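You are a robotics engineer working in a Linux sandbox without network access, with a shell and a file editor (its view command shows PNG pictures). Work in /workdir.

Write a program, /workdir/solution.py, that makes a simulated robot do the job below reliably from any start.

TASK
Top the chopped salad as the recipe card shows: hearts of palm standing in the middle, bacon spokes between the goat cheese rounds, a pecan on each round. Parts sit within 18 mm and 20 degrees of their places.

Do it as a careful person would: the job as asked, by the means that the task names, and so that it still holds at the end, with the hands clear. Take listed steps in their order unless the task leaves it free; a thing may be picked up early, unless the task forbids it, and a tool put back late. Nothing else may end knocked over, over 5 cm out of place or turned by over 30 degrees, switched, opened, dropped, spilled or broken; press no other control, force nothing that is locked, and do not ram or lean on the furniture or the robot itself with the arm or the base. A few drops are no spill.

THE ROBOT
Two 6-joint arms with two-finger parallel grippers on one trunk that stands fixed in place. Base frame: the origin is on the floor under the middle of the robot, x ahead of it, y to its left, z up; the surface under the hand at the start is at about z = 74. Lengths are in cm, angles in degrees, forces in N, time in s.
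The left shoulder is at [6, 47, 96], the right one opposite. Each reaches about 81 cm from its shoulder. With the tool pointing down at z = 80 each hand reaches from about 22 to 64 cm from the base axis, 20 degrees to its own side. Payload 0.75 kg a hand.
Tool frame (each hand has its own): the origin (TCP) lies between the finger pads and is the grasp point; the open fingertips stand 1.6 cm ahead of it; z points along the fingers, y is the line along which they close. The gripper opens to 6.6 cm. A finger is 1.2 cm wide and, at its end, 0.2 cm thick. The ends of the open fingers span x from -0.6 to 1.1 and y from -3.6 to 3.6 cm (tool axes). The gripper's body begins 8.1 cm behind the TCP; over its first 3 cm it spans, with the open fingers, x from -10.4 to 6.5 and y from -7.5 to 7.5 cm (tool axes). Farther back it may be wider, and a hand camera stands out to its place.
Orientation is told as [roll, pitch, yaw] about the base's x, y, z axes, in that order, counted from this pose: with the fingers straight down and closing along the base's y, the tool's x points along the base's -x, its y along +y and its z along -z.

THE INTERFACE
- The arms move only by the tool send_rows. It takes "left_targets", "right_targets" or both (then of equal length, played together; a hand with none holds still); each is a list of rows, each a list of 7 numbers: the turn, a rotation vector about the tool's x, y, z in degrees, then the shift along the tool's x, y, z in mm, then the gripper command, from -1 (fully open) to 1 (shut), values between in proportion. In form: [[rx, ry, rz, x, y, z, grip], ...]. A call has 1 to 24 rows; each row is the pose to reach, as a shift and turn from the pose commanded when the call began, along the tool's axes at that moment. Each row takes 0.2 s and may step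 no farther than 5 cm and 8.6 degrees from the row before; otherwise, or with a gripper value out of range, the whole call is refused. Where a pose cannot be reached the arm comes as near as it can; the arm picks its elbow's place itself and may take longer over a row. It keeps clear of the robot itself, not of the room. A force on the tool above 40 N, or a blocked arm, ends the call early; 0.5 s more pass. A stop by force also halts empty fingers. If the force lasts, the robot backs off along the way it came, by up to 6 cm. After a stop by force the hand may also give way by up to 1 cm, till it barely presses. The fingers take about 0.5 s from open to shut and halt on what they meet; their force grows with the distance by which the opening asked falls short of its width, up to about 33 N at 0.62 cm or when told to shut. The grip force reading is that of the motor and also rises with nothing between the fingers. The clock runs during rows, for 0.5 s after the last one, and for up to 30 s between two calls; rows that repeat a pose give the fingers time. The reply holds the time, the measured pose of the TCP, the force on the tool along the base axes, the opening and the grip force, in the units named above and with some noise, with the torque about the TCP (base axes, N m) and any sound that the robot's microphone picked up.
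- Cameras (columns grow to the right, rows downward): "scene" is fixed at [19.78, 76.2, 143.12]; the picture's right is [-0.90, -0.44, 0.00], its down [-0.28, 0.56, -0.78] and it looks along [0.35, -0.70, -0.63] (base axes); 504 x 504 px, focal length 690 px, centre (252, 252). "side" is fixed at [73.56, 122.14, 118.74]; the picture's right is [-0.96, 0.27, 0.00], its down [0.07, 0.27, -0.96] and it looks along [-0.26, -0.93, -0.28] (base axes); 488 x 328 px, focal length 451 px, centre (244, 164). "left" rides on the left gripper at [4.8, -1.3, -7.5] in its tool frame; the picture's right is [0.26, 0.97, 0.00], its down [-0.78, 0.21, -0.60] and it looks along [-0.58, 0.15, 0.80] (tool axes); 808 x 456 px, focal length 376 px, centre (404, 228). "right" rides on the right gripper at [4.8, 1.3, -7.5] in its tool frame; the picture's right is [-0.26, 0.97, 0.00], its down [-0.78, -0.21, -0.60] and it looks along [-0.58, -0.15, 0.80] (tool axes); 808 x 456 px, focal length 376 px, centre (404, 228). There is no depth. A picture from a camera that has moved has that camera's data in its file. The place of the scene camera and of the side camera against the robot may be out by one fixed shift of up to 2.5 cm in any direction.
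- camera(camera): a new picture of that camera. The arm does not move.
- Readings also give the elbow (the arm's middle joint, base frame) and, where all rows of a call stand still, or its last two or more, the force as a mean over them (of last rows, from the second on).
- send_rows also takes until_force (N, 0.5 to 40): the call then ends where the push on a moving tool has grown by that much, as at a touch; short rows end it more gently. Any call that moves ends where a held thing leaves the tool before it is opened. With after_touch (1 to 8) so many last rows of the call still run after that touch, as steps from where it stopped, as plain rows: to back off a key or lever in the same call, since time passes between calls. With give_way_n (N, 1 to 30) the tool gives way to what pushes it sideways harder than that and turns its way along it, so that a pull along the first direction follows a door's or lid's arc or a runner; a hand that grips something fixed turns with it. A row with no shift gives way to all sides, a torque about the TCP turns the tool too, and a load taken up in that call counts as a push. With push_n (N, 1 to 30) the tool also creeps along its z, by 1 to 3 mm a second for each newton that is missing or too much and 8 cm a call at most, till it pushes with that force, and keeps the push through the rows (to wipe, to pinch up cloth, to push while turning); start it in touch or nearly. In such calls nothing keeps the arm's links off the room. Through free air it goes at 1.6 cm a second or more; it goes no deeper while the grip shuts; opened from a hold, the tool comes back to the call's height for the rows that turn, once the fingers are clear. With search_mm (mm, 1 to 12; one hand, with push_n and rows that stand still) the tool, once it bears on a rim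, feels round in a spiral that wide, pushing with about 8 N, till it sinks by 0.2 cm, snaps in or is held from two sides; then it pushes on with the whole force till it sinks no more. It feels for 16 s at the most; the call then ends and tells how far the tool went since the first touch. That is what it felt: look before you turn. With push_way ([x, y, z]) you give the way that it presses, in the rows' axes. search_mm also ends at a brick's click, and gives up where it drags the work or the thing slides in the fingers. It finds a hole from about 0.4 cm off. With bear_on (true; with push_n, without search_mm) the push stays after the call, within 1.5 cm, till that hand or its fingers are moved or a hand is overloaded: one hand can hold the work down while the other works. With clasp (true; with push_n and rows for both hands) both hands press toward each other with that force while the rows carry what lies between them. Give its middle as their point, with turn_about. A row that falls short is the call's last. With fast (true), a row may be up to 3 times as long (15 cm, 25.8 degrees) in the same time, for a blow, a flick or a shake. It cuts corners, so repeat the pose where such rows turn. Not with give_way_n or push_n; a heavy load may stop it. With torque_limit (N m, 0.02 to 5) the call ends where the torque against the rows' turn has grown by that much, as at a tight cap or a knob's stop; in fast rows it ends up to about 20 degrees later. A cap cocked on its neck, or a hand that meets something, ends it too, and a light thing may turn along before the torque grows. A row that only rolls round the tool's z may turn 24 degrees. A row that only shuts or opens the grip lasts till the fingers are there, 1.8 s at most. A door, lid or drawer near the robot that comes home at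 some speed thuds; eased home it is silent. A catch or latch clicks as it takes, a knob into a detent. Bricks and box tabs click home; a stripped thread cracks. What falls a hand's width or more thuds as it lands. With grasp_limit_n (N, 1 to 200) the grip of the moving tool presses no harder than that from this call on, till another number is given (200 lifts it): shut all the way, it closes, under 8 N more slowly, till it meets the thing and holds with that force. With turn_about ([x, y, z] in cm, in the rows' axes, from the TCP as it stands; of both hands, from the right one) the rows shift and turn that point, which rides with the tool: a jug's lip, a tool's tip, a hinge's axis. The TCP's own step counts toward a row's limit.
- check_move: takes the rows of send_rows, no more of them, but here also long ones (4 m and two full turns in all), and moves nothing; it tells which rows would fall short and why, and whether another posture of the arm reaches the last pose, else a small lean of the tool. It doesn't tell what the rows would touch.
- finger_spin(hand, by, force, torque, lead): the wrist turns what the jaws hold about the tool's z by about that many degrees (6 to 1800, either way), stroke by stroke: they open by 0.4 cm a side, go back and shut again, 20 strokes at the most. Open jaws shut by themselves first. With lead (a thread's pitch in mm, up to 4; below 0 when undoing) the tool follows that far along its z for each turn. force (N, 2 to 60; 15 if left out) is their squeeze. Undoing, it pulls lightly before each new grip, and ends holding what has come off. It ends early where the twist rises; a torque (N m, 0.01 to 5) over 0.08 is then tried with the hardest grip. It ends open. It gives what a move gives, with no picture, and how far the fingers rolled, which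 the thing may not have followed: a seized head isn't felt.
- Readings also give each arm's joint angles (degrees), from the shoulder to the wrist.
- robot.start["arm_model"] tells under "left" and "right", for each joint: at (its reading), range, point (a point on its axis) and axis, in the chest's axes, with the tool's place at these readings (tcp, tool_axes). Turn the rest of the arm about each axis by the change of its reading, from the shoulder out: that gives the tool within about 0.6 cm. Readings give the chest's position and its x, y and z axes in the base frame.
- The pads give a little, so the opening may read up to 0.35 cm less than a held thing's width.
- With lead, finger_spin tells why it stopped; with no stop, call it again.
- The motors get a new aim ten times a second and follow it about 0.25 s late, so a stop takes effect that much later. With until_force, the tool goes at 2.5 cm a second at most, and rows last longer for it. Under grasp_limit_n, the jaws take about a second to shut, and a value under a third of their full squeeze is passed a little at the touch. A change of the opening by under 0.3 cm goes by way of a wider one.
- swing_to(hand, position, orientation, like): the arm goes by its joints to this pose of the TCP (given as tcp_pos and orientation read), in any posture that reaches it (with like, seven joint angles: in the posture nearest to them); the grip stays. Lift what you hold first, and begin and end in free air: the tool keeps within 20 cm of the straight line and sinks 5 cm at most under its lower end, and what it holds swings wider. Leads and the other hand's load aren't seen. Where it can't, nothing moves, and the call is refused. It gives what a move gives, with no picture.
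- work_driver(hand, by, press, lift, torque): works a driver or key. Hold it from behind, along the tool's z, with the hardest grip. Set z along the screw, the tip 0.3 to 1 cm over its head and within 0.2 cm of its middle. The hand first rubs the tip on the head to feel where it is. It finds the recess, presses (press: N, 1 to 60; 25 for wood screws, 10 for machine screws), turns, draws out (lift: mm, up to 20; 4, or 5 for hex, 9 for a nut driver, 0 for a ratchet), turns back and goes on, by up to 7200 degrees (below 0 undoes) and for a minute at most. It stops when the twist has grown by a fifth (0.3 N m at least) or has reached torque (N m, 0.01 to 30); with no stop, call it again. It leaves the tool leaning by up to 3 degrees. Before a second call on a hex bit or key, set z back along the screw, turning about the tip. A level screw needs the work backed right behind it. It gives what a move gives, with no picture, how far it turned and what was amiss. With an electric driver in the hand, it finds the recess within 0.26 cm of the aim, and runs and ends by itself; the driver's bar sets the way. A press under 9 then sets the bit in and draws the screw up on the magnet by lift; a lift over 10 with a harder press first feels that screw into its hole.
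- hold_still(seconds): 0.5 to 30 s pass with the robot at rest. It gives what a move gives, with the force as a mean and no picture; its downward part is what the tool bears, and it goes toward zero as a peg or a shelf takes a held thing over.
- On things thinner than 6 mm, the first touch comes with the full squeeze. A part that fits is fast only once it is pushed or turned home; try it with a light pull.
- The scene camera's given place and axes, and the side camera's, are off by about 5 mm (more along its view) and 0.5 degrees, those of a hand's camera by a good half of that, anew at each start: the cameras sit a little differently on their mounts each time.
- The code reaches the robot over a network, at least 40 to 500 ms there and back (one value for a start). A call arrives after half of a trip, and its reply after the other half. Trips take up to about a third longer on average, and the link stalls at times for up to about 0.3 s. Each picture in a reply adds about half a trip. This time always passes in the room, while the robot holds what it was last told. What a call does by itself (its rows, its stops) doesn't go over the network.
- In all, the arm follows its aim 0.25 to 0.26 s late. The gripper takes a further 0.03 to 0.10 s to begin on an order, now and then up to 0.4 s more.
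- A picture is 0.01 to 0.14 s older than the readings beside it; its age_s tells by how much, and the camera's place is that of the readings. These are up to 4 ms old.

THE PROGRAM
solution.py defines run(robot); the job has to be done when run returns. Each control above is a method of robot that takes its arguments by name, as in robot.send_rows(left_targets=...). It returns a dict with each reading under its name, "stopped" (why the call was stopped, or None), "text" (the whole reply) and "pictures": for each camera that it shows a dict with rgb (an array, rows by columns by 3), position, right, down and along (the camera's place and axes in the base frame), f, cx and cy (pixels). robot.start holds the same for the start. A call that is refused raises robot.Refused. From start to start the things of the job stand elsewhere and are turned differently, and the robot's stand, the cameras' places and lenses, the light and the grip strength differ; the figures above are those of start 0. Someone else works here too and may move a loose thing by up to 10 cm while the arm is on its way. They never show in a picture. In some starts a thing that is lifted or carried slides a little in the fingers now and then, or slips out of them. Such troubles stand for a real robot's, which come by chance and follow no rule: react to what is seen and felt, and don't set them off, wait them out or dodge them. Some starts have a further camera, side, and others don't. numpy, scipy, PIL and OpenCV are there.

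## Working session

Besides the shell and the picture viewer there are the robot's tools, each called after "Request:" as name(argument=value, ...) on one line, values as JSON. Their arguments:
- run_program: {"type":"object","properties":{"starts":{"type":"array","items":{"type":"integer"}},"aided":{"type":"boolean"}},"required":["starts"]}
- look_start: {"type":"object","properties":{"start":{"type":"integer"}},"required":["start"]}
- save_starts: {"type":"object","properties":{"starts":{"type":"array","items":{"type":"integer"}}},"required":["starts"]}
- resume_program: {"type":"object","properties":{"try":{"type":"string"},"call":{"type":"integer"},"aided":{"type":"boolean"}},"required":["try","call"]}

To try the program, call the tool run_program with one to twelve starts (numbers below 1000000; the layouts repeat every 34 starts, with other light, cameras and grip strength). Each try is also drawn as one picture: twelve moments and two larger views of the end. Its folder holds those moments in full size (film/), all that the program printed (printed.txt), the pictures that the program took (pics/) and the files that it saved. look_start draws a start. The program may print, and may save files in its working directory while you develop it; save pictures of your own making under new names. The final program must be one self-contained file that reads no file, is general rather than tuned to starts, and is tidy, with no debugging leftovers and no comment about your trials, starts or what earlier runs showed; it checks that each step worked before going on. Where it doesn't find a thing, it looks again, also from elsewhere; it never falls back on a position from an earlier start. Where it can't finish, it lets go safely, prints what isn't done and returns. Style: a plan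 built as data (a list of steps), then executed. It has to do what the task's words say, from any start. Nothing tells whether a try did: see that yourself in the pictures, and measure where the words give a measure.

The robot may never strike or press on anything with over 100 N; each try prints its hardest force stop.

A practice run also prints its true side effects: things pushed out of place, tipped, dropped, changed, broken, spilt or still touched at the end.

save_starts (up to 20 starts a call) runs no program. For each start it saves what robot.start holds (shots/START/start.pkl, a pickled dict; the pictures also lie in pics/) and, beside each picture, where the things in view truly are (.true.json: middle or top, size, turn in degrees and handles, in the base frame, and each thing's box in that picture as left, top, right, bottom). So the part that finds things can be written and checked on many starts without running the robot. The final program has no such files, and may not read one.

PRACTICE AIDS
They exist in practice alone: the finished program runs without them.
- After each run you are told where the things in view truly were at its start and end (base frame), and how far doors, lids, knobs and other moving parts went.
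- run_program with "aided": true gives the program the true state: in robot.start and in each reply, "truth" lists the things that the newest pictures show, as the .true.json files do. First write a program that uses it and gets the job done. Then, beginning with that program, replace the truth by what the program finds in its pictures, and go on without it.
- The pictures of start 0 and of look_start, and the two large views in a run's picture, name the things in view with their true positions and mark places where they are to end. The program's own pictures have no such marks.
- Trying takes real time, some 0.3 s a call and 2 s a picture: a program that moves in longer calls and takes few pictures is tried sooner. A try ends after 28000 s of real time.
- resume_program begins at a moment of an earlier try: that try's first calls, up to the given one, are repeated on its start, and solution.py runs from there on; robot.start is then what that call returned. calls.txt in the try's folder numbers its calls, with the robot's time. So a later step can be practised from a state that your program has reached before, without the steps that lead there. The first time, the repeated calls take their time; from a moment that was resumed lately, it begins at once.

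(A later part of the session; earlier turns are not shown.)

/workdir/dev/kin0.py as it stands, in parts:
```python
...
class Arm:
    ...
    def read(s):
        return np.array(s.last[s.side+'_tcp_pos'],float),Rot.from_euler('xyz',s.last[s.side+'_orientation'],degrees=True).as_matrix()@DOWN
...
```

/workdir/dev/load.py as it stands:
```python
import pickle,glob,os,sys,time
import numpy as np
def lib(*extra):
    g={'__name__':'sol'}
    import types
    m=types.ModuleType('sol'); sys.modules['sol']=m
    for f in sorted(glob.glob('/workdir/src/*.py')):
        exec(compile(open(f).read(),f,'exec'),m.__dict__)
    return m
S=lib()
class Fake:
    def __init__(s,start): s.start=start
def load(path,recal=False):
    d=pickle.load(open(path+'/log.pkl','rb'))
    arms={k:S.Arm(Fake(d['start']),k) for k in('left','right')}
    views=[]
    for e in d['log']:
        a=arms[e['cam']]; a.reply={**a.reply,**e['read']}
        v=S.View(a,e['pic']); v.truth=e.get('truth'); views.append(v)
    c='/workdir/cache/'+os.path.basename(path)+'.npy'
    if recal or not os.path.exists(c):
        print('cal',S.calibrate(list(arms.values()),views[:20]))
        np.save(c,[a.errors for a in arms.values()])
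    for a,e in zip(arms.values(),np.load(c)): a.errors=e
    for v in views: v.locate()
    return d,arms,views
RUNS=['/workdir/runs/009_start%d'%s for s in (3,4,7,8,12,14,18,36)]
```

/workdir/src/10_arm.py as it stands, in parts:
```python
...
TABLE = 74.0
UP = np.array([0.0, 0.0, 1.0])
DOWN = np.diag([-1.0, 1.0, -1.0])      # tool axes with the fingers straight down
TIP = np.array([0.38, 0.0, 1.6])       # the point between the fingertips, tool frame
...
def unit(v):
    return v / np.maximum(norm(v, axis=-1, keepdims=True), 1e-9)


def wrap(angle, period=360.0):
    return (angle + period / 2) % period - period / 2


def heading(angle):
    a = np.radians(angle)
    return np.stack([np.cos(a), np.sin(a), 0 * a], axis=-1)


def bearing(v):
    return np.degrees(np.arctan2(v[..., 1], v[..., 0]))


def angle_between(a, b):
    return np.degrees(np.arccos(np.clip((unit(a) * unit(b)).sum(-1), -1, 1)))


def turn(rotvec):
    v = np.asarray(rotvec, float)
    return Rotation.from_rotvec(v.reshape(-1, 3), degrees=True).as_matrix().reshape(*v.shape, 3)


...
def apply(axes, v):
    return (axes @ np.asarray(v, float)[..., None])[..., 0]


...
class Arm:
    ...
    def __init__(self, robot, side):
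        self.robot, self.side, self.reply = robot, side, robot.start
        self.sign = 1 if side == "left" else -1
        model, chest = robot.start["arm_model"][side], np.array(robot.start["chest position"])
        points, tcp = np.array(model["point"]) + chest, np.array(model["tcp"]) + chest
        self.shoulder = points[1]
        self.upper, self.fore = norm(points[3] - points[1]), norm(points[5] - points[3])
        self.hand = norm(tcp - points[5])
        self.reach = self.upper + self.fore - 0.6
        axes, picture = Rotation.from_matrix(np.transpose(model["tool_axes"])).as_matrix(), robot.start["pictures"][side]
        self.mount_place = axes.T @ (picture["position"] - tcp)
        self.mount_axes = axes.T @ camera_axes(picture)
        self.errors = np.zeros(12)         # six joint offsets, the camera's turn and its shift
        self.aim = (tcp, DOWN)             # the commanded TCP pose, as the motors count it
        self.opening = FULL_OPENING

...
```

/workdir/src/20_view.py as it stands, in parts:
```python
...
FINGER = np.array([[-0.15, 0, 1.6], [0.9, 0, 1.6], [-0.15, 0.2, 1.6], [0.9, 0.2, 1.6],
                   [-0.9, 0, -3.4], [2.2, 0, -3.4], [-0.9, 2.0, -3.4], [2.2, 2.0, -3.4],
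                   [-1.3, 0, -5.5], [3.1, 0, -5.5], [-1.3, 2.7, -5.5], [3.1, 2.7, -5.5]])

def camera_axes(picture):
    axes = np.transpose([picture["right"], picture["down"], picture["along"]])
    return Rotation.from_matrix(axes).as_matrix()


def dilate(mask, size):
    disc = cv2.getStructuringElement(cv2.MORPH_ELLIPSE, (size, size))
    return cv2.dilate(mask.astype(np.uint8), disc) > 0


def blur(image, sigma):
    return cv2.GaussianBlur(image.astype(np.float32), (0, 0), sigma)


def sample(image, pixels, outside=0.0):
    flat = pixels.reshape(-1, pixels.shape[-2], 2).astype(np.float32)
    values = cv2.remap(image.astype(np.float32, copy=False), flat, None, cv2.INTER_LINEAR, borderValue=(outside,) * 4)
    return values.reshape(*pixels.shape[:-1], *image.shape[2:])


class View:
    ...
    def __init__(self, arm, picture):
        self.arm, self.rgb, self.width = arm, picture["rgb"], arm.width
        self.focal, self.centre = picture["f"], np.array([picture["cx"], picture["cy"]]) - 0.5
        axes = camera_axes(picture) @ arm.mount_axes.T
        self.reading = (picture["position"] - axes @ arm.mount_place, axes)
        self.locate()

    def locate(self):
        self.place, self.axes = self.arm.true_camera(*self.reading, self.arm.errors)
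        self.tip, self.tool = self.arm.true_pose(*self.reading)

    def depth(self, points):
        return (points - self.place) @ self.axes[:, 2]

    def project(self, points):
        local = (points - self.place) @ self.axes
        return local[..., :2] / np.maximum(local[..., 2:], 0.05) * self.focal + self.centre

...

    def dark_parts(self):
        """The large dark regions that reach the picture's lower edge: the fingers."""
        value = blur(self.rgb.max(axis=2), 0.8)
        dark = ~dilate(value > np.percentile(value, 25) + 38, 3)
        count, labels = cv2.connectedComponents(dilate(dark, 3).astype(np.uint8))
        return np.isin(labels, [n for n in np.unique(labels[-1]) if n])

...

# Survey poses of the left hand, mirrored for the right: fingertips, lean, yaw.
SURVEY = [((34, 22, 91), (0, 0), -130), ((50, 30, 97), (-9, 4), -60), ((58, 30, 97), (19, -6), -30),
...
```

View /workdir/dev/m1.png

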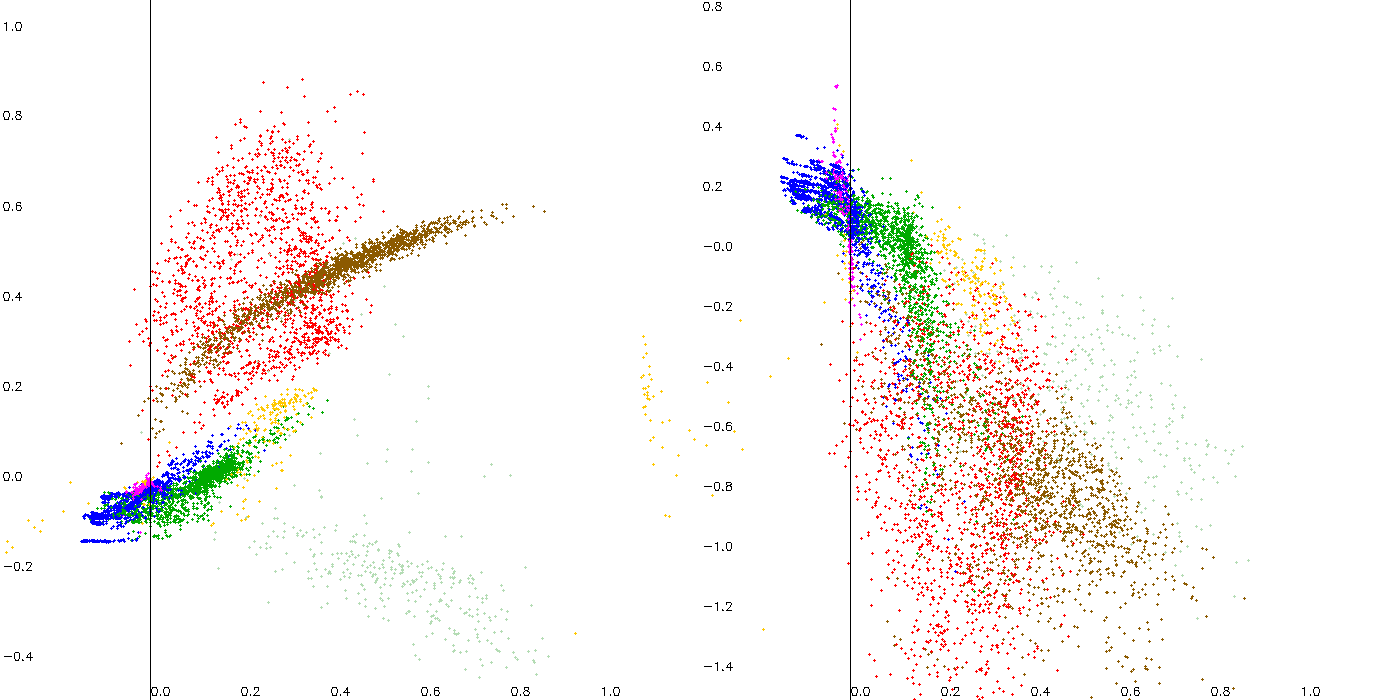

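```bash
cd /workdir; python3 - <<'E'
s=open('src/20_view.py').read()
s=s.replace('''def sample(image, pixels, outside=0.0):
    flat = pixels.reshape(-1, pixels.shape[-2], 2).astype(np.float32)
    values = cv2.remap(image.astype(np.float32, copy=False), flat, None, cv2.INTER_LINEAR, borderValue=(outside,) * 4)
    return values.reshape(*pixels.shape[:-1], *image.shape[2:])
''','''def sample(image, pixels):
    """The image's values at any array of pixel positions; zero outside it."""
    count = pixels.size // 2
    block = np.zeros((count // 512 + 1, 512, 2), np.float32)
    block.reshape(-1, 2)[:count] = np.clip(pixels, -9999, 9999).reshape(-1, 2)
    values = cv2.remap(image, block, None, cv2.INTER_LINEAR).reshape(-1, *image.shape[2:])[:count]
    return values.reshape(*pixels.shape[:-1], *image.shape[2:]).astype(np.float32)


def flat_grid(middle, half, spacing, height):
    """Level points around middle, indexed by x and then by y."""
    xs, ys = (m + np.arange(-round(h / spacing), round(h / spacing) + 1) * spacing
              for m, h in zip(middle, np.broadcast_to(half, 2)))
    return np.stack(np.broadcast_arrays(xs[:, None], ys[None], height), axis=-1)
''')
s=s.replace('''        self.locate()

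    def locate(self):''','''        self.locate()
        fingers = np.zeros(self.rgb.shape[:2], np.uint8)
        for side in (-1, 1):
            outline = self.tip + ((FINGER + [0, self.width / 2, 0]) * [1, side, 1] - TIP) @ self.tool.T
            cv2.fillConvexPoly(fingers, cv2.convexHull(self.project(outline).astype(np.int32)), 1)
        clear = ~dilate(fingers | (dilate(fingers, 41) & self.dark_parts()), 9)
        self.masked = np.dstack([cv2.GaussianBlur(self.rgb, (0, 0), 0.7), clear.astype(np.uint8) * 255])

    def locate(self):''')
s=s.replace('''    def dark_parts(self):''','''    def colours(self, points):
        """Brightness, yellowness and redness against the marble's, and whether each point is in view."""
        values = sample(self.masked, self.project(points))
        return np.log(values[..., :3] + 10) @ OPPONENTS - self.arm.marble, values[..., 3] > 250

    def dark_parts(self):''')
s=s.replace('''

def camera_axes(picture):''','''OPPONENTS = np.array([[1 / 3, 0, 1], [1 / 3, 1, -1], [1 / 3, -1, 0]], np.float32)


def camera_axes(picture):''',1)
s=s.replace('''# Survey poses of''','''def balance(arm, views):
    """Take the marble's colour in this arm's camera as neutral."""
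    table = flat_grid((46, 0), (24, 54), 1.0, TABLE)
    values = np.concatenate([sample(view.masked, view.project(table)).reshape(-1, 4) for view in views if view.arm is arm])
    values = values[(values[:, 3] > 250) & (values[:, :3].max(axis=1) > 80), :3]
    colours = np.log(values + 10) @ OPPONENTS
    plain = (values.max(axis=1) < 250) & (norm(colours[:, 1:] - [0.11, 0.07], axis=1) < 0.16)
    if plain.sum() > 100:
        arm.marble = np.median(colours[plain], axis=0)


# Survey poses of''')
open('src/20_view.py','w').write(s)
s=open('src/10_arm.py').read()
s=s.replace('''        self.aim = (tcp, DOWN) ''','''        self.marble = np.array([5.2, 0.11, 0.07], np.float32)
        self.aim = (tcp, DOWN) ''')
open('src/10_arm.py','w').write(s)
E
cat > src/30_find.py <<'E'
# ---------------------------------------------------------------- finding things

BOARD_HALF = np.array([11.5, 8.5, 0.5])
BOARD_TOP, RIM_TOP, SALAD_TOP = 75.0, 76.2, 76.8
PLATE_RADIUS, SALAD_RADIUS, BLUE_RADIUS = 13.4, 10.3, 12.9
WORK_AREA = ((49.5, 0), (29.5, 59))        # middle and half size of the table's free part

# The diced tomato as the card shows it, in the plate's frame: it tells how the plate is turned.
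TOMATOES = np.array([[6.2, -6.3], [5.4, -2.6], [4.4, 1.9], [3.7, -1.9], [2.2, 2.4], [1.7, -2.0], [0, 8.8], [0.1, 3.4],
                     [-1.9, 2.9], [-2.3, 3.3], [-1.0, -8.4], [-4.1, 7.9], [-5.4, 7.9], [-5.5, 5.7], [-5.0, 4.3],
                     [-4.4, 1.4], [-6.2, 2.1], [-7.8, 2.8]])


def ramp(value, zero, one):
    return np.clip((value - zero) / (one - zero), 0, 1)


def is_brown(colour):
    return ramp(colour[..., 2], 0.12, 0.26)


def is_cream(colour):
    lime = colour[..., 1] - colour[..., 2]
    return ramp(lime, 0.02, 0.07) * ramp(lime, 0.32, 0.22) * ramp(colour[..., 2], 0.14, 0.07)


def is_white(colour):
    return ramp(abs(colour[..., 1] - colour[..., 2]), 0.17, 0.09) * ramp(colour[..., 2], 0.14, 0.07) * ramp(colour[..., 0], -1.0, -0.6)


def is_blue(colour):
    return ramp(colour[..., 1], -0.18, -0.32)


def contrast(first, second):
    return np.tanh(np.sqrt((first - second) ** 2 @ np.array([8, 50, 50], np.float32)))


class Kind:
    """A kind of part: its size, its colour, and the edges of a prism that has its outline."""

    def __init__(self, name, size, colour, squareness=2.0, thickness=None, count=24):
        self.name, self.half, self.colour = name, np.divide(size, 2), colour
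        self.round = size[0] == size[1]
        rise = (thickness or size[2]) / 2
        circle = heading(np.linspace(0, 360, 721))
        curve = circle * self.half / norm(circle, squareness, axis=1, keepdims=True)
        arc = np.r_[0, np.cumsum(norm(np.diff(curve, axis=0), axis=1))]
        rim = curve[np.searchsorted(arc, np.linspace(0, arc[-1], 2 * count, endpoint=False))]
        along = unit(np.roll(rim[::2], -1, axis=0) - rim[::2])
        outward, up, spacing = np.cross(along, UP), np.tile(UP, (count, 1)), arc[-1] / count
        levels = round(1.5 * rise / spacing)
        edges = [(rim[1::2] + up * rise * z, along, outward, up * z, np.full(count, spacing)) for z in (1, -1)]
        edges += [(rim[::2] + up * rise * ((2 * i + 1) / levels - 1), up, outward, np.roll(outward, 1, axis=0),
                   np.full(count, 2 * rise / levels)) for i in range(levels)]
        self.edge, self.tangent, self.face, self.other_face, self.length = map(np.concatenate, zip(*edges))
        self.hull = np.concatenate([rim[::2] + UP * self.half[2], rim[::2] - UP * self.half[2]])

    def drop(self, axes):
        """How far the lowest point lies below the centre."""
        return (axes[..., 2, :] @ self.hull.T).max(axis=-1)

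    def evidence(self, inside, outside):
        """How well two colours fit the inside and the outside of this kind's outline."""
        unlike = 0.3 if self.colour is is_brown else 1.0
        return self.colour(inside) * (1 - self.colour(outside) * (1 - unlike * contrast(inside, outside)))

    def match(self, centres, axes, views, margin):
        """For each pose, the share of its outline that the views confirm."""
        confirmed, seen = np.zeros(len(centres)), np.zeros(len(centres))
        for view in views:
            eye = apply(axes.transpose(0, 2, 1), view.place - centres)
            facing = [eye @ face.T > (self.edge * face).sum(axis=1) for face in (self.face, self.other_face)]
            pose, edge = np.nonzero(facing[0] != facing[1])
            normal = np.cross(self.tangent[edge], unit(eye[pose] - self.edge[edge]))
            weight = norm(normal, axis=1) * self.length[edge]
            normal = unit(normal) * np.sign((normal * (self.face + self.other_face)[edge]).sum(axis=1, keepdims=True))
            points, step = centres[pose] + apply(axes[pose], self.edge[edge]), apply(axes[pose], normal) * margin
            colours, clear = view.colours(np.array([points - step, points + step]))
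            visible = weight * clear.all(axis=0)
            confirmed += np.bincount(pose, visible * self.evidence(*colours) + 0.04 * (weight - visible), len(centres))
            seen += np.bincount(pose, visible + 0.1 * (weight - visible), len(centres))
        return confirmed / np.maximum(seen, 1e-6)


PALM = Kind("heart of palm", (2.4, 2.4, 2.6), is_cream, count=20)
CHEESE = Kind("goat cheese round", (3.8, 3.8, 1.6), is_white)
BACON = Kind("bacon strip", (6.2, 2.1, 1.0), is_brown, squareness=12, thickness=0.2, count=36)
PECAN = Kind("pecan", (3.6, 2.1, 0.9), is_brown, squareness=2.6, thickness=0.4)
KINDS = (PALM, CHEESE, BACON, PECAN)


@dataclass(eq=False)
class Part:
    kind: Kind
    centre: np.ndarray
    axes: np.ndarray
    quality: float = 0.0

    @property
    def tilt(self):
        return angle_between(self.axes[:, 2], UP)

    def distance(self, points):
        """Distance of points from the part; negative inside it."""
        return solid_distance((points - self.centre) @ self.axes, self.kind.half, self.kind.round)


def solid_distance(local, half, round_=False):
    if round_:
        local, half = np.stack([norm(local[..., :2], axis=-1), local[..., 2]], axis=-1), half[1:]
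    beyond = abs(local) - half
    return norm(np.maximum(beyond, 0), axis=-1) + np.minimum(beyond.max(axis=-1), 0)


def optimise(score, spread, rounds, count=96):
    """Cross-entropy search around zero.  score takes candidates and the outline margin to use."""
    rng, mean, spread = np.random.default_rng(0), np.zeros(len(spread)), np.array(spread, float)
    for _ in range(rounds):
        trials = mean + rng.normal(size=(count, len(mean))) * spread
        best = trials[np.argsort(-score(trials, np.clip(1.2 * spread[:2].mean(), 0.17, 0.45)))[:count // 8]]
        mean, spread = best.mean(axis=0), 0.65 * best.std(axis=0) + 0.35 * spread
    return mean


def showing(views, point, count=5):
    """The nearest views that show a point."""
    return sorted((view for view in views if view.colours(point)[1] and 3 < view.depth(point) < 48),
                  key=lambda view: norm(view.place - point))[:count]


def overhead(views, grid, layer):
    """The mean of layer(colours) over the views that show each point of a level grid."""
    total, weights = 0.0, 0.0
    for view in views:
        colours, clear = view.colours(grid)
        weight = ~dilate(~clear, 5) * ramp(norm(grid - view.place, axis=-1), 62, 25)
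        total, weights = total + layer(colours) * weight, weights + weight
    return total / (weights + 0.05)


def best_spot(image, kernel):
    response = cv2.filter2D(image.astype(np.float32), -1, (kernel / kernel.sum()).astype(np.float32), borderType=cv2.BORDER_CONSTANT)
    spot = np.unravel_index(np.argmax(response), response.shape)
    return response[spot], spot


def find_plate(views, middle=WORK_AREA[0], half=WORK_AREA[1]):
    """The plate's centre at the salad's top and its axes, or None."""
    for spacing in (0.5, 0.1):
        grid = flat_grid(middle, half, spacing, RIM_TOP)
        radius = norm(flat_grid((0, 0), 14.5, spacing, 0.0), axis=-1)
        share, spot = best_spot(overhead(views, grid, is_blue), np.exp(-((radius - BLUE_RADIUS) / 0.45) ** 2))
        middle, half = grid[spot][:2], 15.5
    red = blur(overhead(views, flat_grid(middle, 11, 0.1, SALAD_TOP - 0.3), is_brown), 3)
    yaws = np.arange(0, 360, 1.0)
    spots = turn(UP * yaws[:, None])[:, :2, :2] @ TOMATOES.T
    fit = np.sqrt(sample(red, spots.transpose(0, 2, 1)[..., ::-1] / 0.1 + 110)).mean(axis=1)
    yaw = yaws[np.argmax(fit)]
    if share < 0.2 or fit.max() < 1.3 * fit[abs(wrap(yaws - yaw)) > 15].max():
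        return None
    return np.r_[middle, SALAD_TOP], turn(UP * yaw)


def find_boards(views):
    """Centre and axes of the two prep boards, from their edges."""
    def steepness(colours):
        return contrast(np.roll(colours, 1, 0), np.roll(colours, -1, 0)) + contrast(np.roll(colours, 1, 1), np.roll(colours, -1, 1))

    grid = flat_grid(*WORK_AREA, 0.2, BOARD_TOP - 0.1)
    edges = np.minimum(overhead(views, grid, steepness), 0.7)
    edges, boards = edges - blur(edges, 4), []
    window = flat_grid((0, 0), 15, 0.2, 0.0)[..., :2]
    for side in (1, -1):
        fits = []
        for yaw in np.arange(0, 180, 1.5):
            outline = solid_distance(window @ turn(UP * yaw)[:2, :2], BOARD_HALF[:2] - 1.3) - 1.3
            fits.append((*best_spot(edges * (grid[..., 1] * side > -2), np.exp(-(outline / 0.25) ** 2)), yaw))
        _, spot, yaw = max(fits)
        boards.append((np.r_[grid[spot][:2], BOARD_TOP - BOARD_HALF[2]], turn(UP * yaw)))
    return boards
E
cat > dev/t1.py <<'E'
from load import *
from sol import *
np.set_printoptions(precision=2,suppress=True,linewidth=200)
def truths(views):
    T={}
    for v in views:
        for t in v.truth or []: T[(t['name'],tuple(t['centre']))]=t
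    return list(T.values())
if __name__=='__main__':
  ims=[]
  for r in RUNS:
    d,arms,views=load(r); sv=views[:20]
    for a in arms.values(): balance(a,sv)
    t0=time.time(); p=find_plate(sv); t1=time.time(); b=find_boards(sv); t2=time.time()
    T={t['name'][:3]:t for t in truths(sv)}
    print(r[-2:],p and (p[0]-T['sal']['centre'],round(wrap(bearing(p[1][:,0])-90-T['sal']['yaw']),1)),[(c-T[k]['centre'],round(wrap(bearing(R[:,0])-T[k]['yaw'],180),1)) for (c,R),k in zip(b,('map','whi'))],round(t1-t0,1),round(t2-t1,1))
    if p:
        g=flat_grid(p[0][:2],15,.07,76.4); g=p[0]+(g-p[0])@p[1].T
        im=np.dstack([overhead(sv,g,lambda c:f(c)) for f in (is_blue,lambda c:ramp(c[...,0],-1.5,.3)*.6,is_brown)])
        im=(im[::-1,::-1]*255).astype(np.uint8).copy()
        for q in TOMATOES: cv2.circle(im,(int(214-q[1]/.07),int(214-q[0]/.07)),9,(255,255,255),1)
        cv2.circle(im,(214,214),int(BLUE_RADIUS/.07),(255,255,255),1)
        ims.append(im)
  while len(ims)<8: ims.append(ims[0]*0)
  cv2.imwrite('m1.png',np.vstack([np.hstack(ims[:4]),np.hstack(ims[4:])]))
E
cd dev; time python3 t1.py
```

```text
t3 (array([-0.2,  0.1,  1.4]), np.float64(1.0)) [(array([-0.1, -0.1,  0. ]), np.float64(0.5)), (array([-0.1,  0.1,  0. ]), np.float64(0.0))] 0.8 6.5
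t4 (array([0.5, 0.7, 1.4]), np.float64(1.0)) [(array([0. , 0.9, 0. ]), np.float64(0.5)), (array([0.6, 0.7, 0. ]), np.float64(0.5))] 0.7 6.3
t7 (array([0.7, 0.4, 1.4]), np.float64(2.0)) [(array([0.1, 0.3, 0. ]), np.float64(1.5)), (array([0.7, 0.3, 0. ]), np.float64(1.0))] 0.8 6.4
t8 (array([-0.5, -0.1,  1.4]), np.float64(-1.0)) [(array([-0.5, -0.1,  0. ]), np.float64(-0.5)), (array([-0.5, -0.1,  0. ]), np.float64(0.0))] 0.8 6.4
12 (array([ 0.7, -0.1,  1.4]), np.float64(1.0)) [(array([ 0.5, -0.2,  0. ]), np.float64(-0.5)), (array([ 0.6, -0.1,  0. ]), np.float64(-1.0))] 0.7 6.4
14 (array([-0.7,  0.2,  1.4]), np.float64(1.0)) [(array([-0.9,  0.1,  0. ]), np.float64(0.0)), (array([-0.5,  0.2,  0. ]), np.float64(1.0))] 0.7 6.2
18 (array([ 0.4, -0.5,  1.4]), np.float64(0.0)) [(array([ 0.3, -0.1,  0. ]), np.float64(0.0)), (array([-0.1, -0.2,  0. ]), np.float64(0.0))] 0.7 6.2
36 (array([0.3, 0. , 1.4]), np.float64(0.0)) [(array([ 0.3, -0.1,  0. ]), np.float64(0.0)), (array([ 0.6, -0. ,  0. ]), np.float64(0.0))] 0.7 6.3
real	1m33.726s
user	1m32.741s
sys	0m2.065s
```

View /workdir/dev/m1.png

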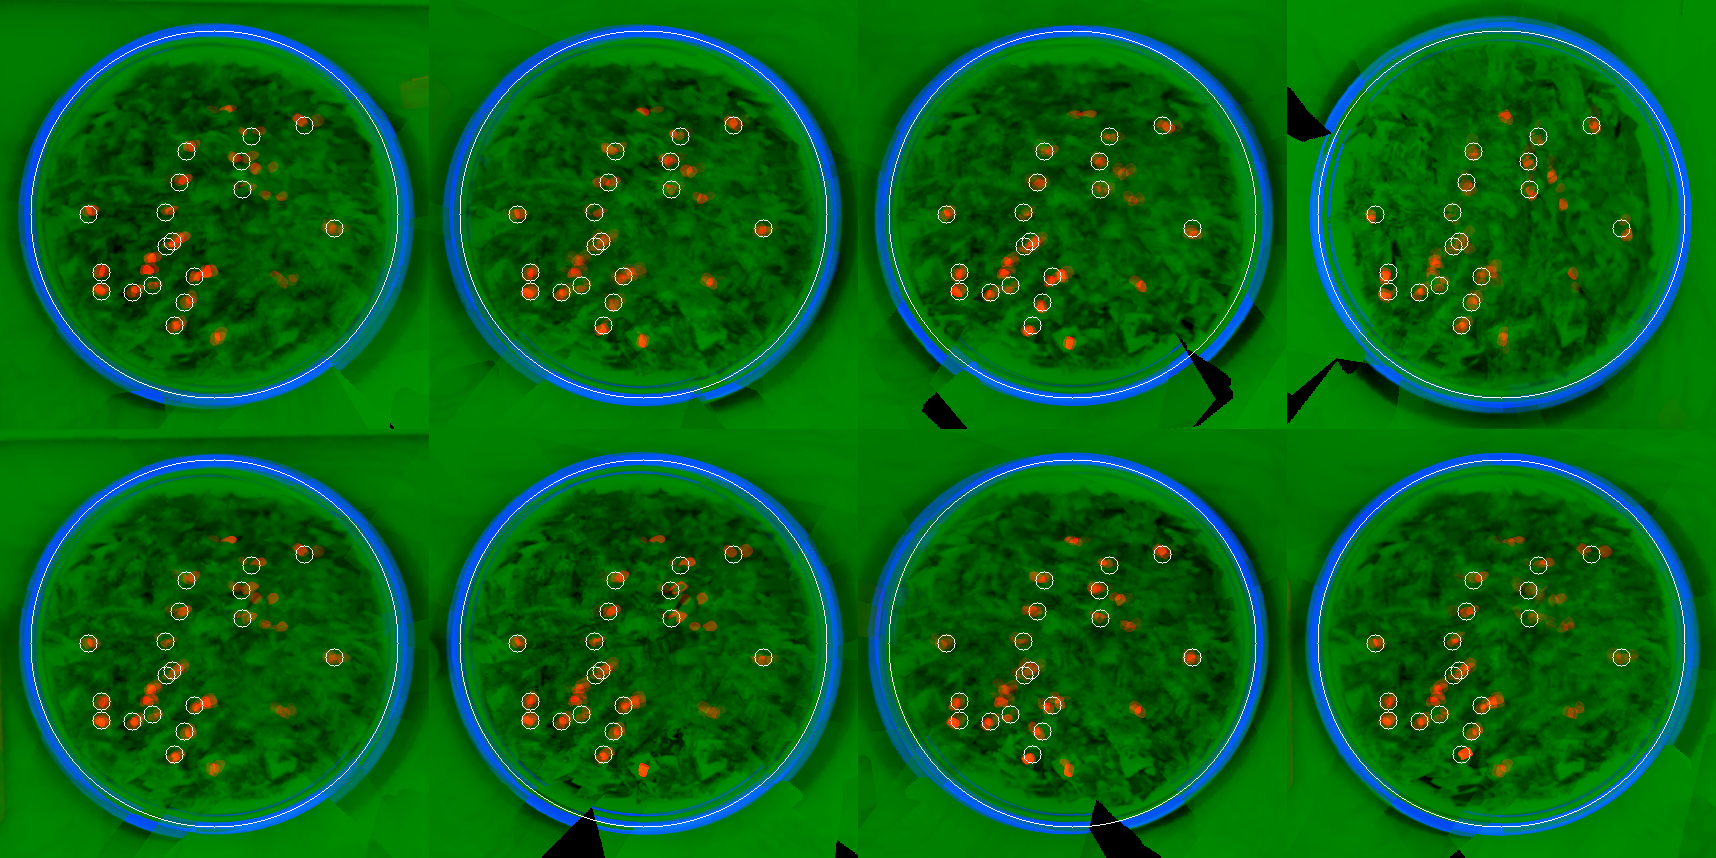

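```bash
cd /workdir; cat >> src/30_find.py <<'E'


def likely_spots(kind, views, grid):
    """Points of a grid of centres where the views show a blob of this kind, the best first."""
    ring = heading(np.arange(0, 360, 45.0))[:, :2]
    total, weights = np.zeros(grid.shape[:2]), np.zeros(grid.shape[:2])
    for view in views:
        shown = view.colours(grid)[1] & (norm(grid - view.place, axis=-1) < 48)
        centres = grid[shown]
        around = ring @ view.axes[:, :2].T
        inner, _ = view.colours(centres[:, None] + around * 0.5 * kind.half[1])
        outer, clear = view.colours(centres[:, None] + around * (kind.half[1] + 0.9))
        weight = clear * ramp(norm(centres - view.place, axis=1, keepdims=True), 55, 20)
        total[shown] += (kind.evidence(inner, outer) * weight).mean(axis=1)
        weights[shown] += weight.mean(axis=1)
    score = blur(total / (weights + 0.3), 0.7)
    peaks = (score >= cv2.dilate(score, np.ones((9, 9)))) & (score > 0.2)
    return grid[peaks][np.argsort(-score[peaks])], np.sort(score[peaks])[::-1]


def fit_part(kind, centre, postures, views, floors, spread=0.6):
    """The pose near centre whose outline the views confirm best.  floors: what it may rest on."""
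    def fit(centre, axes, spread, tilt, rounds):
        def score(changes, margin):
            centres, turned = centre + changes[:, :3], turn(changes[:, 3:]) @ axes
            afloat = abs(centres[:, 2:] - kind.drop(turned)[:, None] - floors).min(axis=1)
            askew = abs(wrap(angle_between(turned[:, :, 2], UP), 90 if kind is PALM else 180))
            return kind.match(centres, turned, views, margin) - 0.06 * np.maximum(afloat - 0.15, 0) - 0.0005 * askew

        change = optimise(score, [spread, spread, 0.6 * spread, tilt, tilt, tilt], rounds)
        return Part(kind, centre + change[:3], turn(change[3:]) @ axes, score(change[None], 0.22)[0])

    rough = max((fit(centre, axes, spread, 15, 4) for axes in postures), key=lambda part: part.quality)
    return fit(rough.centre, rough.axes, 0.22, 11, 9)


def postures(kind):
    turned = [turn(UP * yaw) for yaw in (0, 45, 90, 135)]
    if kind is PALM:
        return [np.eye(3)] + [axes @ turn([90, 0, 0]) for axes in turned]
    return [np.eye(3)] if kind.round else turned
E
cat > dev/t2.py <<'E'
from t1 import *
import sys
K={'h':PALM,'g':CHEESE,'b':BACON,'c':PECAN}
for r in RUNS[int(sys.argv[1])::2]:
    d,arms,views=load(r); sv=views[:20]
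    for a in arms.values(): balance(a,sv)
    T=[t for t in truths(sv) if t['size'][0]<7]
    print('==',r[-2:])
    for k,kind in K.items():
        t0=time.time()
        grid=flat_grid(*WORK_AREA,.4,74.5+kind.half[2])
        spots,sc=likely_spots(kind,sv,grid); t1=time.time(); out=[]
        for c,s in list(zip(spots,sc))[:8]:
            vs=showing(sv,c)
            if not vs: continue
            p=fit_part(kind,c,postures(kind),vs,np.array([74,75]))
            t=min(T,key=lambda t:norm(t['centre']-p.centre)); ok=norm(t['centre']-p.centre)<1.6
            out.append('%s %.2f>%.2f n%d'%(('*'+t['name'][0]+'%d/%d'%(t['tilt'],p.tilt)) if ok else '(%d,%d)'%tuple(c[:2]),s,p.quality,len(vs)))
        print(k,' | '.join(out),'%.1f %.1f'%(t1-t0,time.time()-t1))
E
cd dev; export OMP_NUM_THREADS=1 OPENBLAS_NUM_THREADS=1; time (python3 t2.py 0 >o1.txt & python3 t2.py 1 > o2.txt; wait); cat o1.txt o2.txt
```

```text
== t3
h *h0/1 0.80>0.91 n5 | *h90/100 0.64>0.58 n4 | *h0/24 0.58>0.46 n4 | (78,14) 0.45>0.57 n4 | (79,17) 0.43>0.55 n4 | *g21/127 0.43>0.40 n5 | (40,-55) 0.40>0.41 n5 | (35,-55) 0.40>0.38 n5 0.8 5.1
g *g0/31 0.85>0.94 n4 | *g0/14 0.85>0.94 n4 | *g21/26 0.72>0.75 n4 | (47,10) 0.58>0.47 n3 | *h90/18 0.57>0.46 n4 | *h0/57 0.53>0.38 n4 | (44,-14) 0.52>0.43 n3 | (56,-10) 0.50>0.40 n4 0.8 1.8
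b *c0/2 0.78>0.50 n5 | *b0/5 0.71>0.92 n5 | *b0/5 0.71>0.92 n4 | *b0/3 0.71>0.67 n4 | *c0/34 0.69>0.40 n3 | *c0/12 0.69>0.57 n2 | *b0/14 0.69>0.88 n4 | *b0/2 0.68>0.58 n3 0.8 4.1
c *c0/0 0.77>1.00 n5 | *b0/4 0.72>0.79 n4 | *b0/0 0.71>0.80 n5 | *b0/1 0.71>0.77 n4 | *c0/4 0.69>0.99 n2 | (67,-11) 0.68>0.78 n4 | *c0/0 0.68>0.98 n3 | *b0/5 0.68>0.79 n3 0.7 3.2
== t7
h *h0/2 0.83>1.00 n3 | *h0/18 0.63>0.58 n5 | *h0/10 0.50>0.51 n4 | (79,18) 0.46>0.57 n4 | (28,-59) 0.29>0.35 n3 | (40,-59) 0.28>0.35 n5 | (38,-59) 0.27>0.29 n5 | (35,-59) 0.26>0.32 n5 0.7 5.0
g *g0/10 0.88>0.93 n5 | *g0/20 0.87>0.96 n5 | *g0/15 0.83>0.85 n5 | (75,20) 0.54>0.48 n4 | (59,-41) 0.53>0.43 n5 | (74,-14) 0.52>0.56 n5 | (40,6) 0.51>0.42 n2 | (62,-25) 0.51>0.39 n5 0.8 2.2
b (49,-38) 0.80>0.49 n5 | (50,-20) 0.76>0.55 n5 | *c0/6 0.76>0.54 n4 | *b0/1 0.75>0.96 n4 | *b0/1 0.74>0.95 n5 | *b0/10 0.73>0.89 n4 | (60,-22) 0.71>0.61 n4 | *b0/3 0.65>0.88 n4 0.7 5.0
c *c0/0 0.79>0.99 n5 | *c0/3 0.76>0.98 n4 | *c50/47 0.76>0.97 n5 | (61,-44) 0.75>0.81 n4 | *b0/3 0.74>0.83 n5 | *b0/0 0.73>0.80 n4 | (60,-22) 0.70>0.80 n4 | *b0/10 0.65>0.75 n4 0.8 4.0
== 12
h *h90/93 0.67>0.60 n5 | *h0/10 0.63>0.83 n5 | (48,21) 0.60>0.54 n5 | *h0/8 0.53>0.51 n5 | (48,26) 0.52>0.47 n3 | (77,16) 0.49>0.55 n5 | (75,14) 0.47>0.56 n5 | (37,-55) 0.40>0.41 n5 0.7 5.5
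g *g0/8 0.86>0.96 n5 | *g0/6 0.81>0.95 n3 | *g0/20 0.70>0.71 n5 | (40,39) 0.63>0.38 n5 | (51,18) 0.58>0.45 n3 | *h90/20 0.58>0.48 n5 | (41,-23) 0.56>0.37 n5 | (47,18) 0.55>0.41 n4 0.8 2.2
b *c0/11 0.79>0.47 n5 | *b0/2 0.75>0.70 n5 | *b0/7 0.75>0.94 n5 | (46,-29) 0.75>0.55 n4 | *c0/10 0.73>0.47 n3 | *b0/0 0.72>0.96 n4 | *b0/1 0.70>0.92 n4 | *b0/11 0.64>0.71 n2 0.7 4.4
c *c0/0 0.79>0.99 n5 | *b0/2 0.76>0.81 n5 | (32,-24) 0.75>0.83 n5 | *c0/20 0.74>0.94 n4 | *b0/5 0.72>0.76 n4 | *c0/1 0.72>0.97 n3 | *b0/4 0.70>0.77 n4 | *b0/6 0.65>0.73 n2 0.8 3.5
== 18
h *h0/2 0.85>0.99 n4 | *h90/89 0.68>0.83 n3 | (79,11) 0.50>0.59 n4 | *h0/0 0.46>0.54 n4 | (53,-52) 0.26>0.16 n4 | (53,-50) 0.24>0.19 n4 | (46,11) 0.23>0.26 n2 | (47,18) 0.23>0.22 n5 0.7 4.4
g *g0/8 0.86>0.91 n5 | *g0/23 0.82>0.97 n3 | *g0/8 0.81>0.98 n3 | (47,8) 0.62>0.52 n3 | (53,-33) 0.59>0.40 n4 | *h90/13 0.56>0.45 n5 | (74,-20) 0.55>0.58 n5 | (38,-42) 0.54>0.40 n5 0.7 1.9
b *c0/2 0.84>0.50 n5 | (40,-45) 0.77>0.52 n5 | *b10/12 0.73>0.93 n5 | *b10/12 0.73>0.66 n4 | *c0/28 0.72>0.42 n4 | *b11/12 0.70>0.88 n4 | *b11/10 0.66>0.89 n4 | *b0/4 0.64>0.79 n2 0.7 4.3
c *c0/0 0.83>1.00 n5 | *c0/0 0.77>0.98 n5 | (56,-32) 0.73>0.78 n5 | *b10/19 0.73>0.79 n4 | *c0/4 0.72>0.97 n3 | *b11/2 0.70>0.74 n4 | *b11/13 0.66>0.72 n4 | (72,-32) 0.64>0.82 n2 0.7 3.3
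== t4
h *h0/4 0.72>0.82 n5 | *h0/7 0.68>0.67 n4 | *h0/7 0.55>0.65 n4 | (35,-59) 0.33>0.36 n5 | (27,-59) 0.33>0.39 n3 | (29,-59) 0.32>0.37 n3 | (47,-59) 0.29>0.43 n2 | (42,-59) 0.28>0.41 n2 0.8 4.1
g *g0/1 0.84>0.99 n3 | *g0/20 0.80>0.92 n2 | *g0/21 0.78>0.92 n3 | (43,-40) 0.58>0.39 n5 | (59,-34) 0.54>0.38 n3 | (46,4) 0.54>0.36 n2 | (50,-15) 0.52>0.40 n4 | *h0/2 0.49>0.34 n4 0.8 1.6
b (42,-22) 0.79>0.52 n5 | (45,-37) 0.77>0.51 n5 | *b0/3 0.74>0.88 n5 | *b0/2 0.70>0.95 n4 | (43,-30) 0.69>0.49 n3 | *b31/24 0.69>0.76 n4 | *b28/27 0.64>0.73 n4 | *b28/28 0.64>0.74 n3 0.7 4.6
c *c0/0 0.79>0.99 n5 | *c0/0 0.76>0.97 n5 | (49,-21) 0.73>0.81 n5 | *b0/2 0.70>0.80 n4 | *c0/5 0.69>0.94 n3 | (50,-42) 0.69>0.62 n4 | (61,-35) 0.65>0.64 n4 | *b28/34 0.64>0.75 n3 0.7 3.5
== t8
h *h0/7 0.69>0.85 n3 | *h0/8 0.64>0.83 n2 | *h90/87 0.54>0.81 n2 | (23,16) 0.53>0.35 n4 | (77,12) 0.51>0.64 n3 | (37,38) 0.50>0.44 n5 | (73,37) 0.48>0.58 n1 | (51,42) 0.44>0.43 n4 0.7 3.5
g *g0/26 0.86>0.94 n5 | *g0/12 0.85>0.97 n4 | *g0/40 0.74>0.85 n4 | (59,27) 0.60>0.49 n5 | (43,-38) 0.56>0.42 n5 | (58,30) 0.55>0.48 n5 | (73,-14) 0.55>0.57 n5 | (49,17) 0.53>0.37 n4 0.7 2.3
b (46,-16) 0.80>0.37 n4 | (45,-26) 0.79>0.53 n4 | *c0/9 0.78>0.52 n4 | *b0/2 0.73>0.95 n5 | *b0/4 0.73>0.92 n3 | *b0/3 0.73>0.60 n5 | *b0/23 0.73>0.64 n4 | *b0/3 0.70>0.89 n5 0.7 4.8
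c *c40/38 0.79>0.98 n4 | *c0/0 0.78>1.00 n4 | *c0/0 0.77>0.99 n4 | (38,-50) 0.74>0.80 n5 | *b0/4 0.73>0.77 n5 | *b0/3 0.73>0.81 n3 | (65,-17) 0.73>0.81 n4 | *b0/0 0.70>0.80 n5 0.7 3.9
== 14
h *h0/4 0.79>0.98 n3 | *h0/4 0.73>0.95 n2 | *h0/3 0.67>0.82 n4 | *g32/20 0.61>0.51 n4 | (78,15) 0.52>0.63 n4 | (47,28) 0.52>0.46 n4 | (47,24) 0.48>0.44 n5 | (79,10) 0.43>0.60 n3 0.8 4.3
g *g0/9 0.87>0.94 n5 | *g0/22 0.82>0.94 n3 | *g32/35 0.80>0.85 n4 | (55,20) 0.67>0.51 n3 | *h0/6 0.55>0.43 n4 | (75,17) 0.55>0.50 n4 | (74,-16) 0.54>0.47 n5 | (40,27) 0.53>0.38 n4 0.7 2.0
b (52,-21) 0.76>0.48 n3 | *b0/2 0.73>0.95 n4 | *b0/8 0.72>0.87 n5 | *b0/6 0.72>0.63 n3 | *b0/2 0.71>0.96 n3 | (57,-33) 0.70>0.48 n4 | *b0/9 0.65>0.90 n2 | *c55/51 0.65>0.42 n4 0.7 4.0
c *c0/3 0.76>1.00 n3 | *b0/5 0.73>0.80 n4 | *b0/1 0.72>0.84 n5 | (65,-22) 0.72>0.80 n3 | *c0/2 0.70>0.95 n4 | (59,-15) 0.70>0.80 n3 | *b0/1 0.65>0.80 n2 | *c55/49 0.65>0.95 n4 0.7 3.0
== 36
h *h0/1 0.83>0.98 n3 | *h0/6 0.69>0.65 n5 | *h0/4 0.57>0.80 n3 | (47,32) 0.53>0.55 n3 | *g0/73 0.49>0.58 n4 | (79,24) 0.45>0.59 n3 | (79,20) 0.42>0.41 n4 | (35,-55) 0.39>0.36 n5 0.7 4.5
g *g0/20 0.85>0.96 n4 | *g0/21 0.85>0.95 n3 | *g0/30 0.68>0.74 n4 | (49,20) 0.57>0.41 n5 | (59,-22) 0.56>0.47 n3 | (46,-35) 0.53>0.54 n4 | (58,20) 0.52>0.38 n3 | (44,-21) 0.52>0.32 n5 0.7 1.9
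b *c0/0 0.77>0.47 n5 | *c0/27 0.74>0.40 n5 | *b0/2 0.73>0.95 n3 | *b0/0 0.73>0.92 n4 | *b0/1 0.70>0.94 n3 | *c0/5 0.70>0.56 n3 | *b18/21 0.68>0.88 n3 | *b18/19 0.67>0.92 n4 0.7 4.1
c *c0/0 0.77>0.99 n5 | *c0/0 0.74>0.99 n5 | (36,-37) 0.73>0.78 n4 | *b0/0 0.73>0.80 n3 | *b0/5 0.70>0.85 n3 | *c0/0 0.69>1.00 n3 | (62,-24) 0.69>0.77 n3 | (61,-17) 0.67>0.77 n3 0.7 2.6
real	1m22.334s
user	2m33.516s
sys	0m1.506s
```

```bash
cd /workdir/dev; cat > t3.py <<'E'
from t1 import *
import sys
K={'h':PALM,'g':CHEESE,'b':BACON,'c':PECAN}
lab=pickle.load(open('../cache/lab.pkl','rb'))
def outline(kind,c,R,v):
    eye=R.T@(v.place-c); f=[face@eye>(kind.edge*face).sum(1) for face in(kind.face,kind.other_face)]
    return c+kind.edge[f[0]!=f[1]]@R.T
def draw(v,kind,c,R,px=20,half=3,cls=False):
    p=v.project(c); sc=v.focal/v.depth(c); n=int(2*half*px); k=px/sc
    src=v.rgb[:,:,::-1]
    if cls:
        col=np.log(v.masked[...,:3].astype(np.float32)+10)@OPPONENTS-v.arm.marble
        src=np.dstack([(kind.colour(col)*255).astype(np.uint8)]*3)
    im=cv2.warpAffine(src,np.array([[k,0,n/2-k*p[0]],[0,k,n/2-k*p[1]]]),(n,n),flags=cv2.INTER_CUBIC)
    for q in (v.project(outline(kind,c,R,v))-p)*k+n/2: cv2.circle(im,tuple(int(round(z)) for z in q),1,(255,0,0),-1)
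    return im
if __name__=='__main__':
  rows=[]
  for r,k,n in eval(sys.argv[1]):
    d,arms,views=load(RUNS[r]); sv=views[:20]
    for a in arms.values(): balance(a,sv)
    t,c,R,_=[l for l in lab[RUNS[r]] if l[0]['name'][0]==k][n]
    vs=showing(views,c,8); row=[]
    for v in vs: row+=[draw(v,K[k],c,R),draw(v,K[k],c,R,cls=True)]
    print([round(K[k].match(c[None],R[None],[v],.2)[0],2) for v in vs],[round(norm(v.place-c)) for v in vs])
    rows.append(np.hstack((row+[row[0]*0]*16)[:16]))
  cv2.imwrite('m1.png',np.vstack(rows))
E
python3 t3.py "[(0,'h',1),(0,'h',2),(2,'h',0),(2,'h',1),(4,'h',0),(6,'h',1),(3,'g',0),(7,'g',0),(0,'g',2)]"
```

```text
[np.float64(1.0), np.float64(0.67), np.float64(0.98), np.float64(0.97), np.float64(0.97), np.float64(0.93), np.float64(0.84)] [17, 31, 33, 33, 37, 40, 40]
[np.float64(0.95), np.float64(1.0), np.float64(0.32), np.float64(0.33), np.float64(0.58), np.float64(0.72), np.float64(0.5), np.float64(0.45)] [16, 17, 21, 25, 32, 34, 40, 41]
[np.float64(0.7), np.float64(0.61), np.float64(0.52), np.float64(0.31), np.float64(0.55), np.float64(0.61), np.float64(0.2)] [18, 30, 31, 32, 37, 37, 48]
[np.float64(1.0), np.float64(1.0), np.float64(1.0), np.float64(0.99), np.float64(1.0), np.float64(0.99)] [18, 32, 33, 34, 36, 40]
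[np.float64(0.98), np.float64(0.68), np.float64(0.54), np.float64(0.69), np.float64(0.75), np.float64(0.75), np.float64(0.92)] [17, 27, 32, 32, 37, 39, 46]
[np.float64(1.0), np.float64(1.0), np.float64(1.0), np.float64(1.0), np.float64(0.96), np.float64(1.0)] [18, 25, 33, 34, 36, 40]
[np.float64(1.0), np.float64(0.99), np.float64(0.67), np.float64(0.86), np.float64(0.26)] [16, 26, 32, 34, 45]
[np.float64(0.73), np.float64(0.63), np.float64(0.66), np.float64(0.68), np.float64(0.72), np.float64(0.71)] [17, 26, 35, 35, 40, 46]
[np.float64(1.0), np.float64(0.89), np.float64(1.0), np.float64(0.93), np.float64(0.69), np.float64(0.68)] [16, 21, 32, 32, 35, 37]
```

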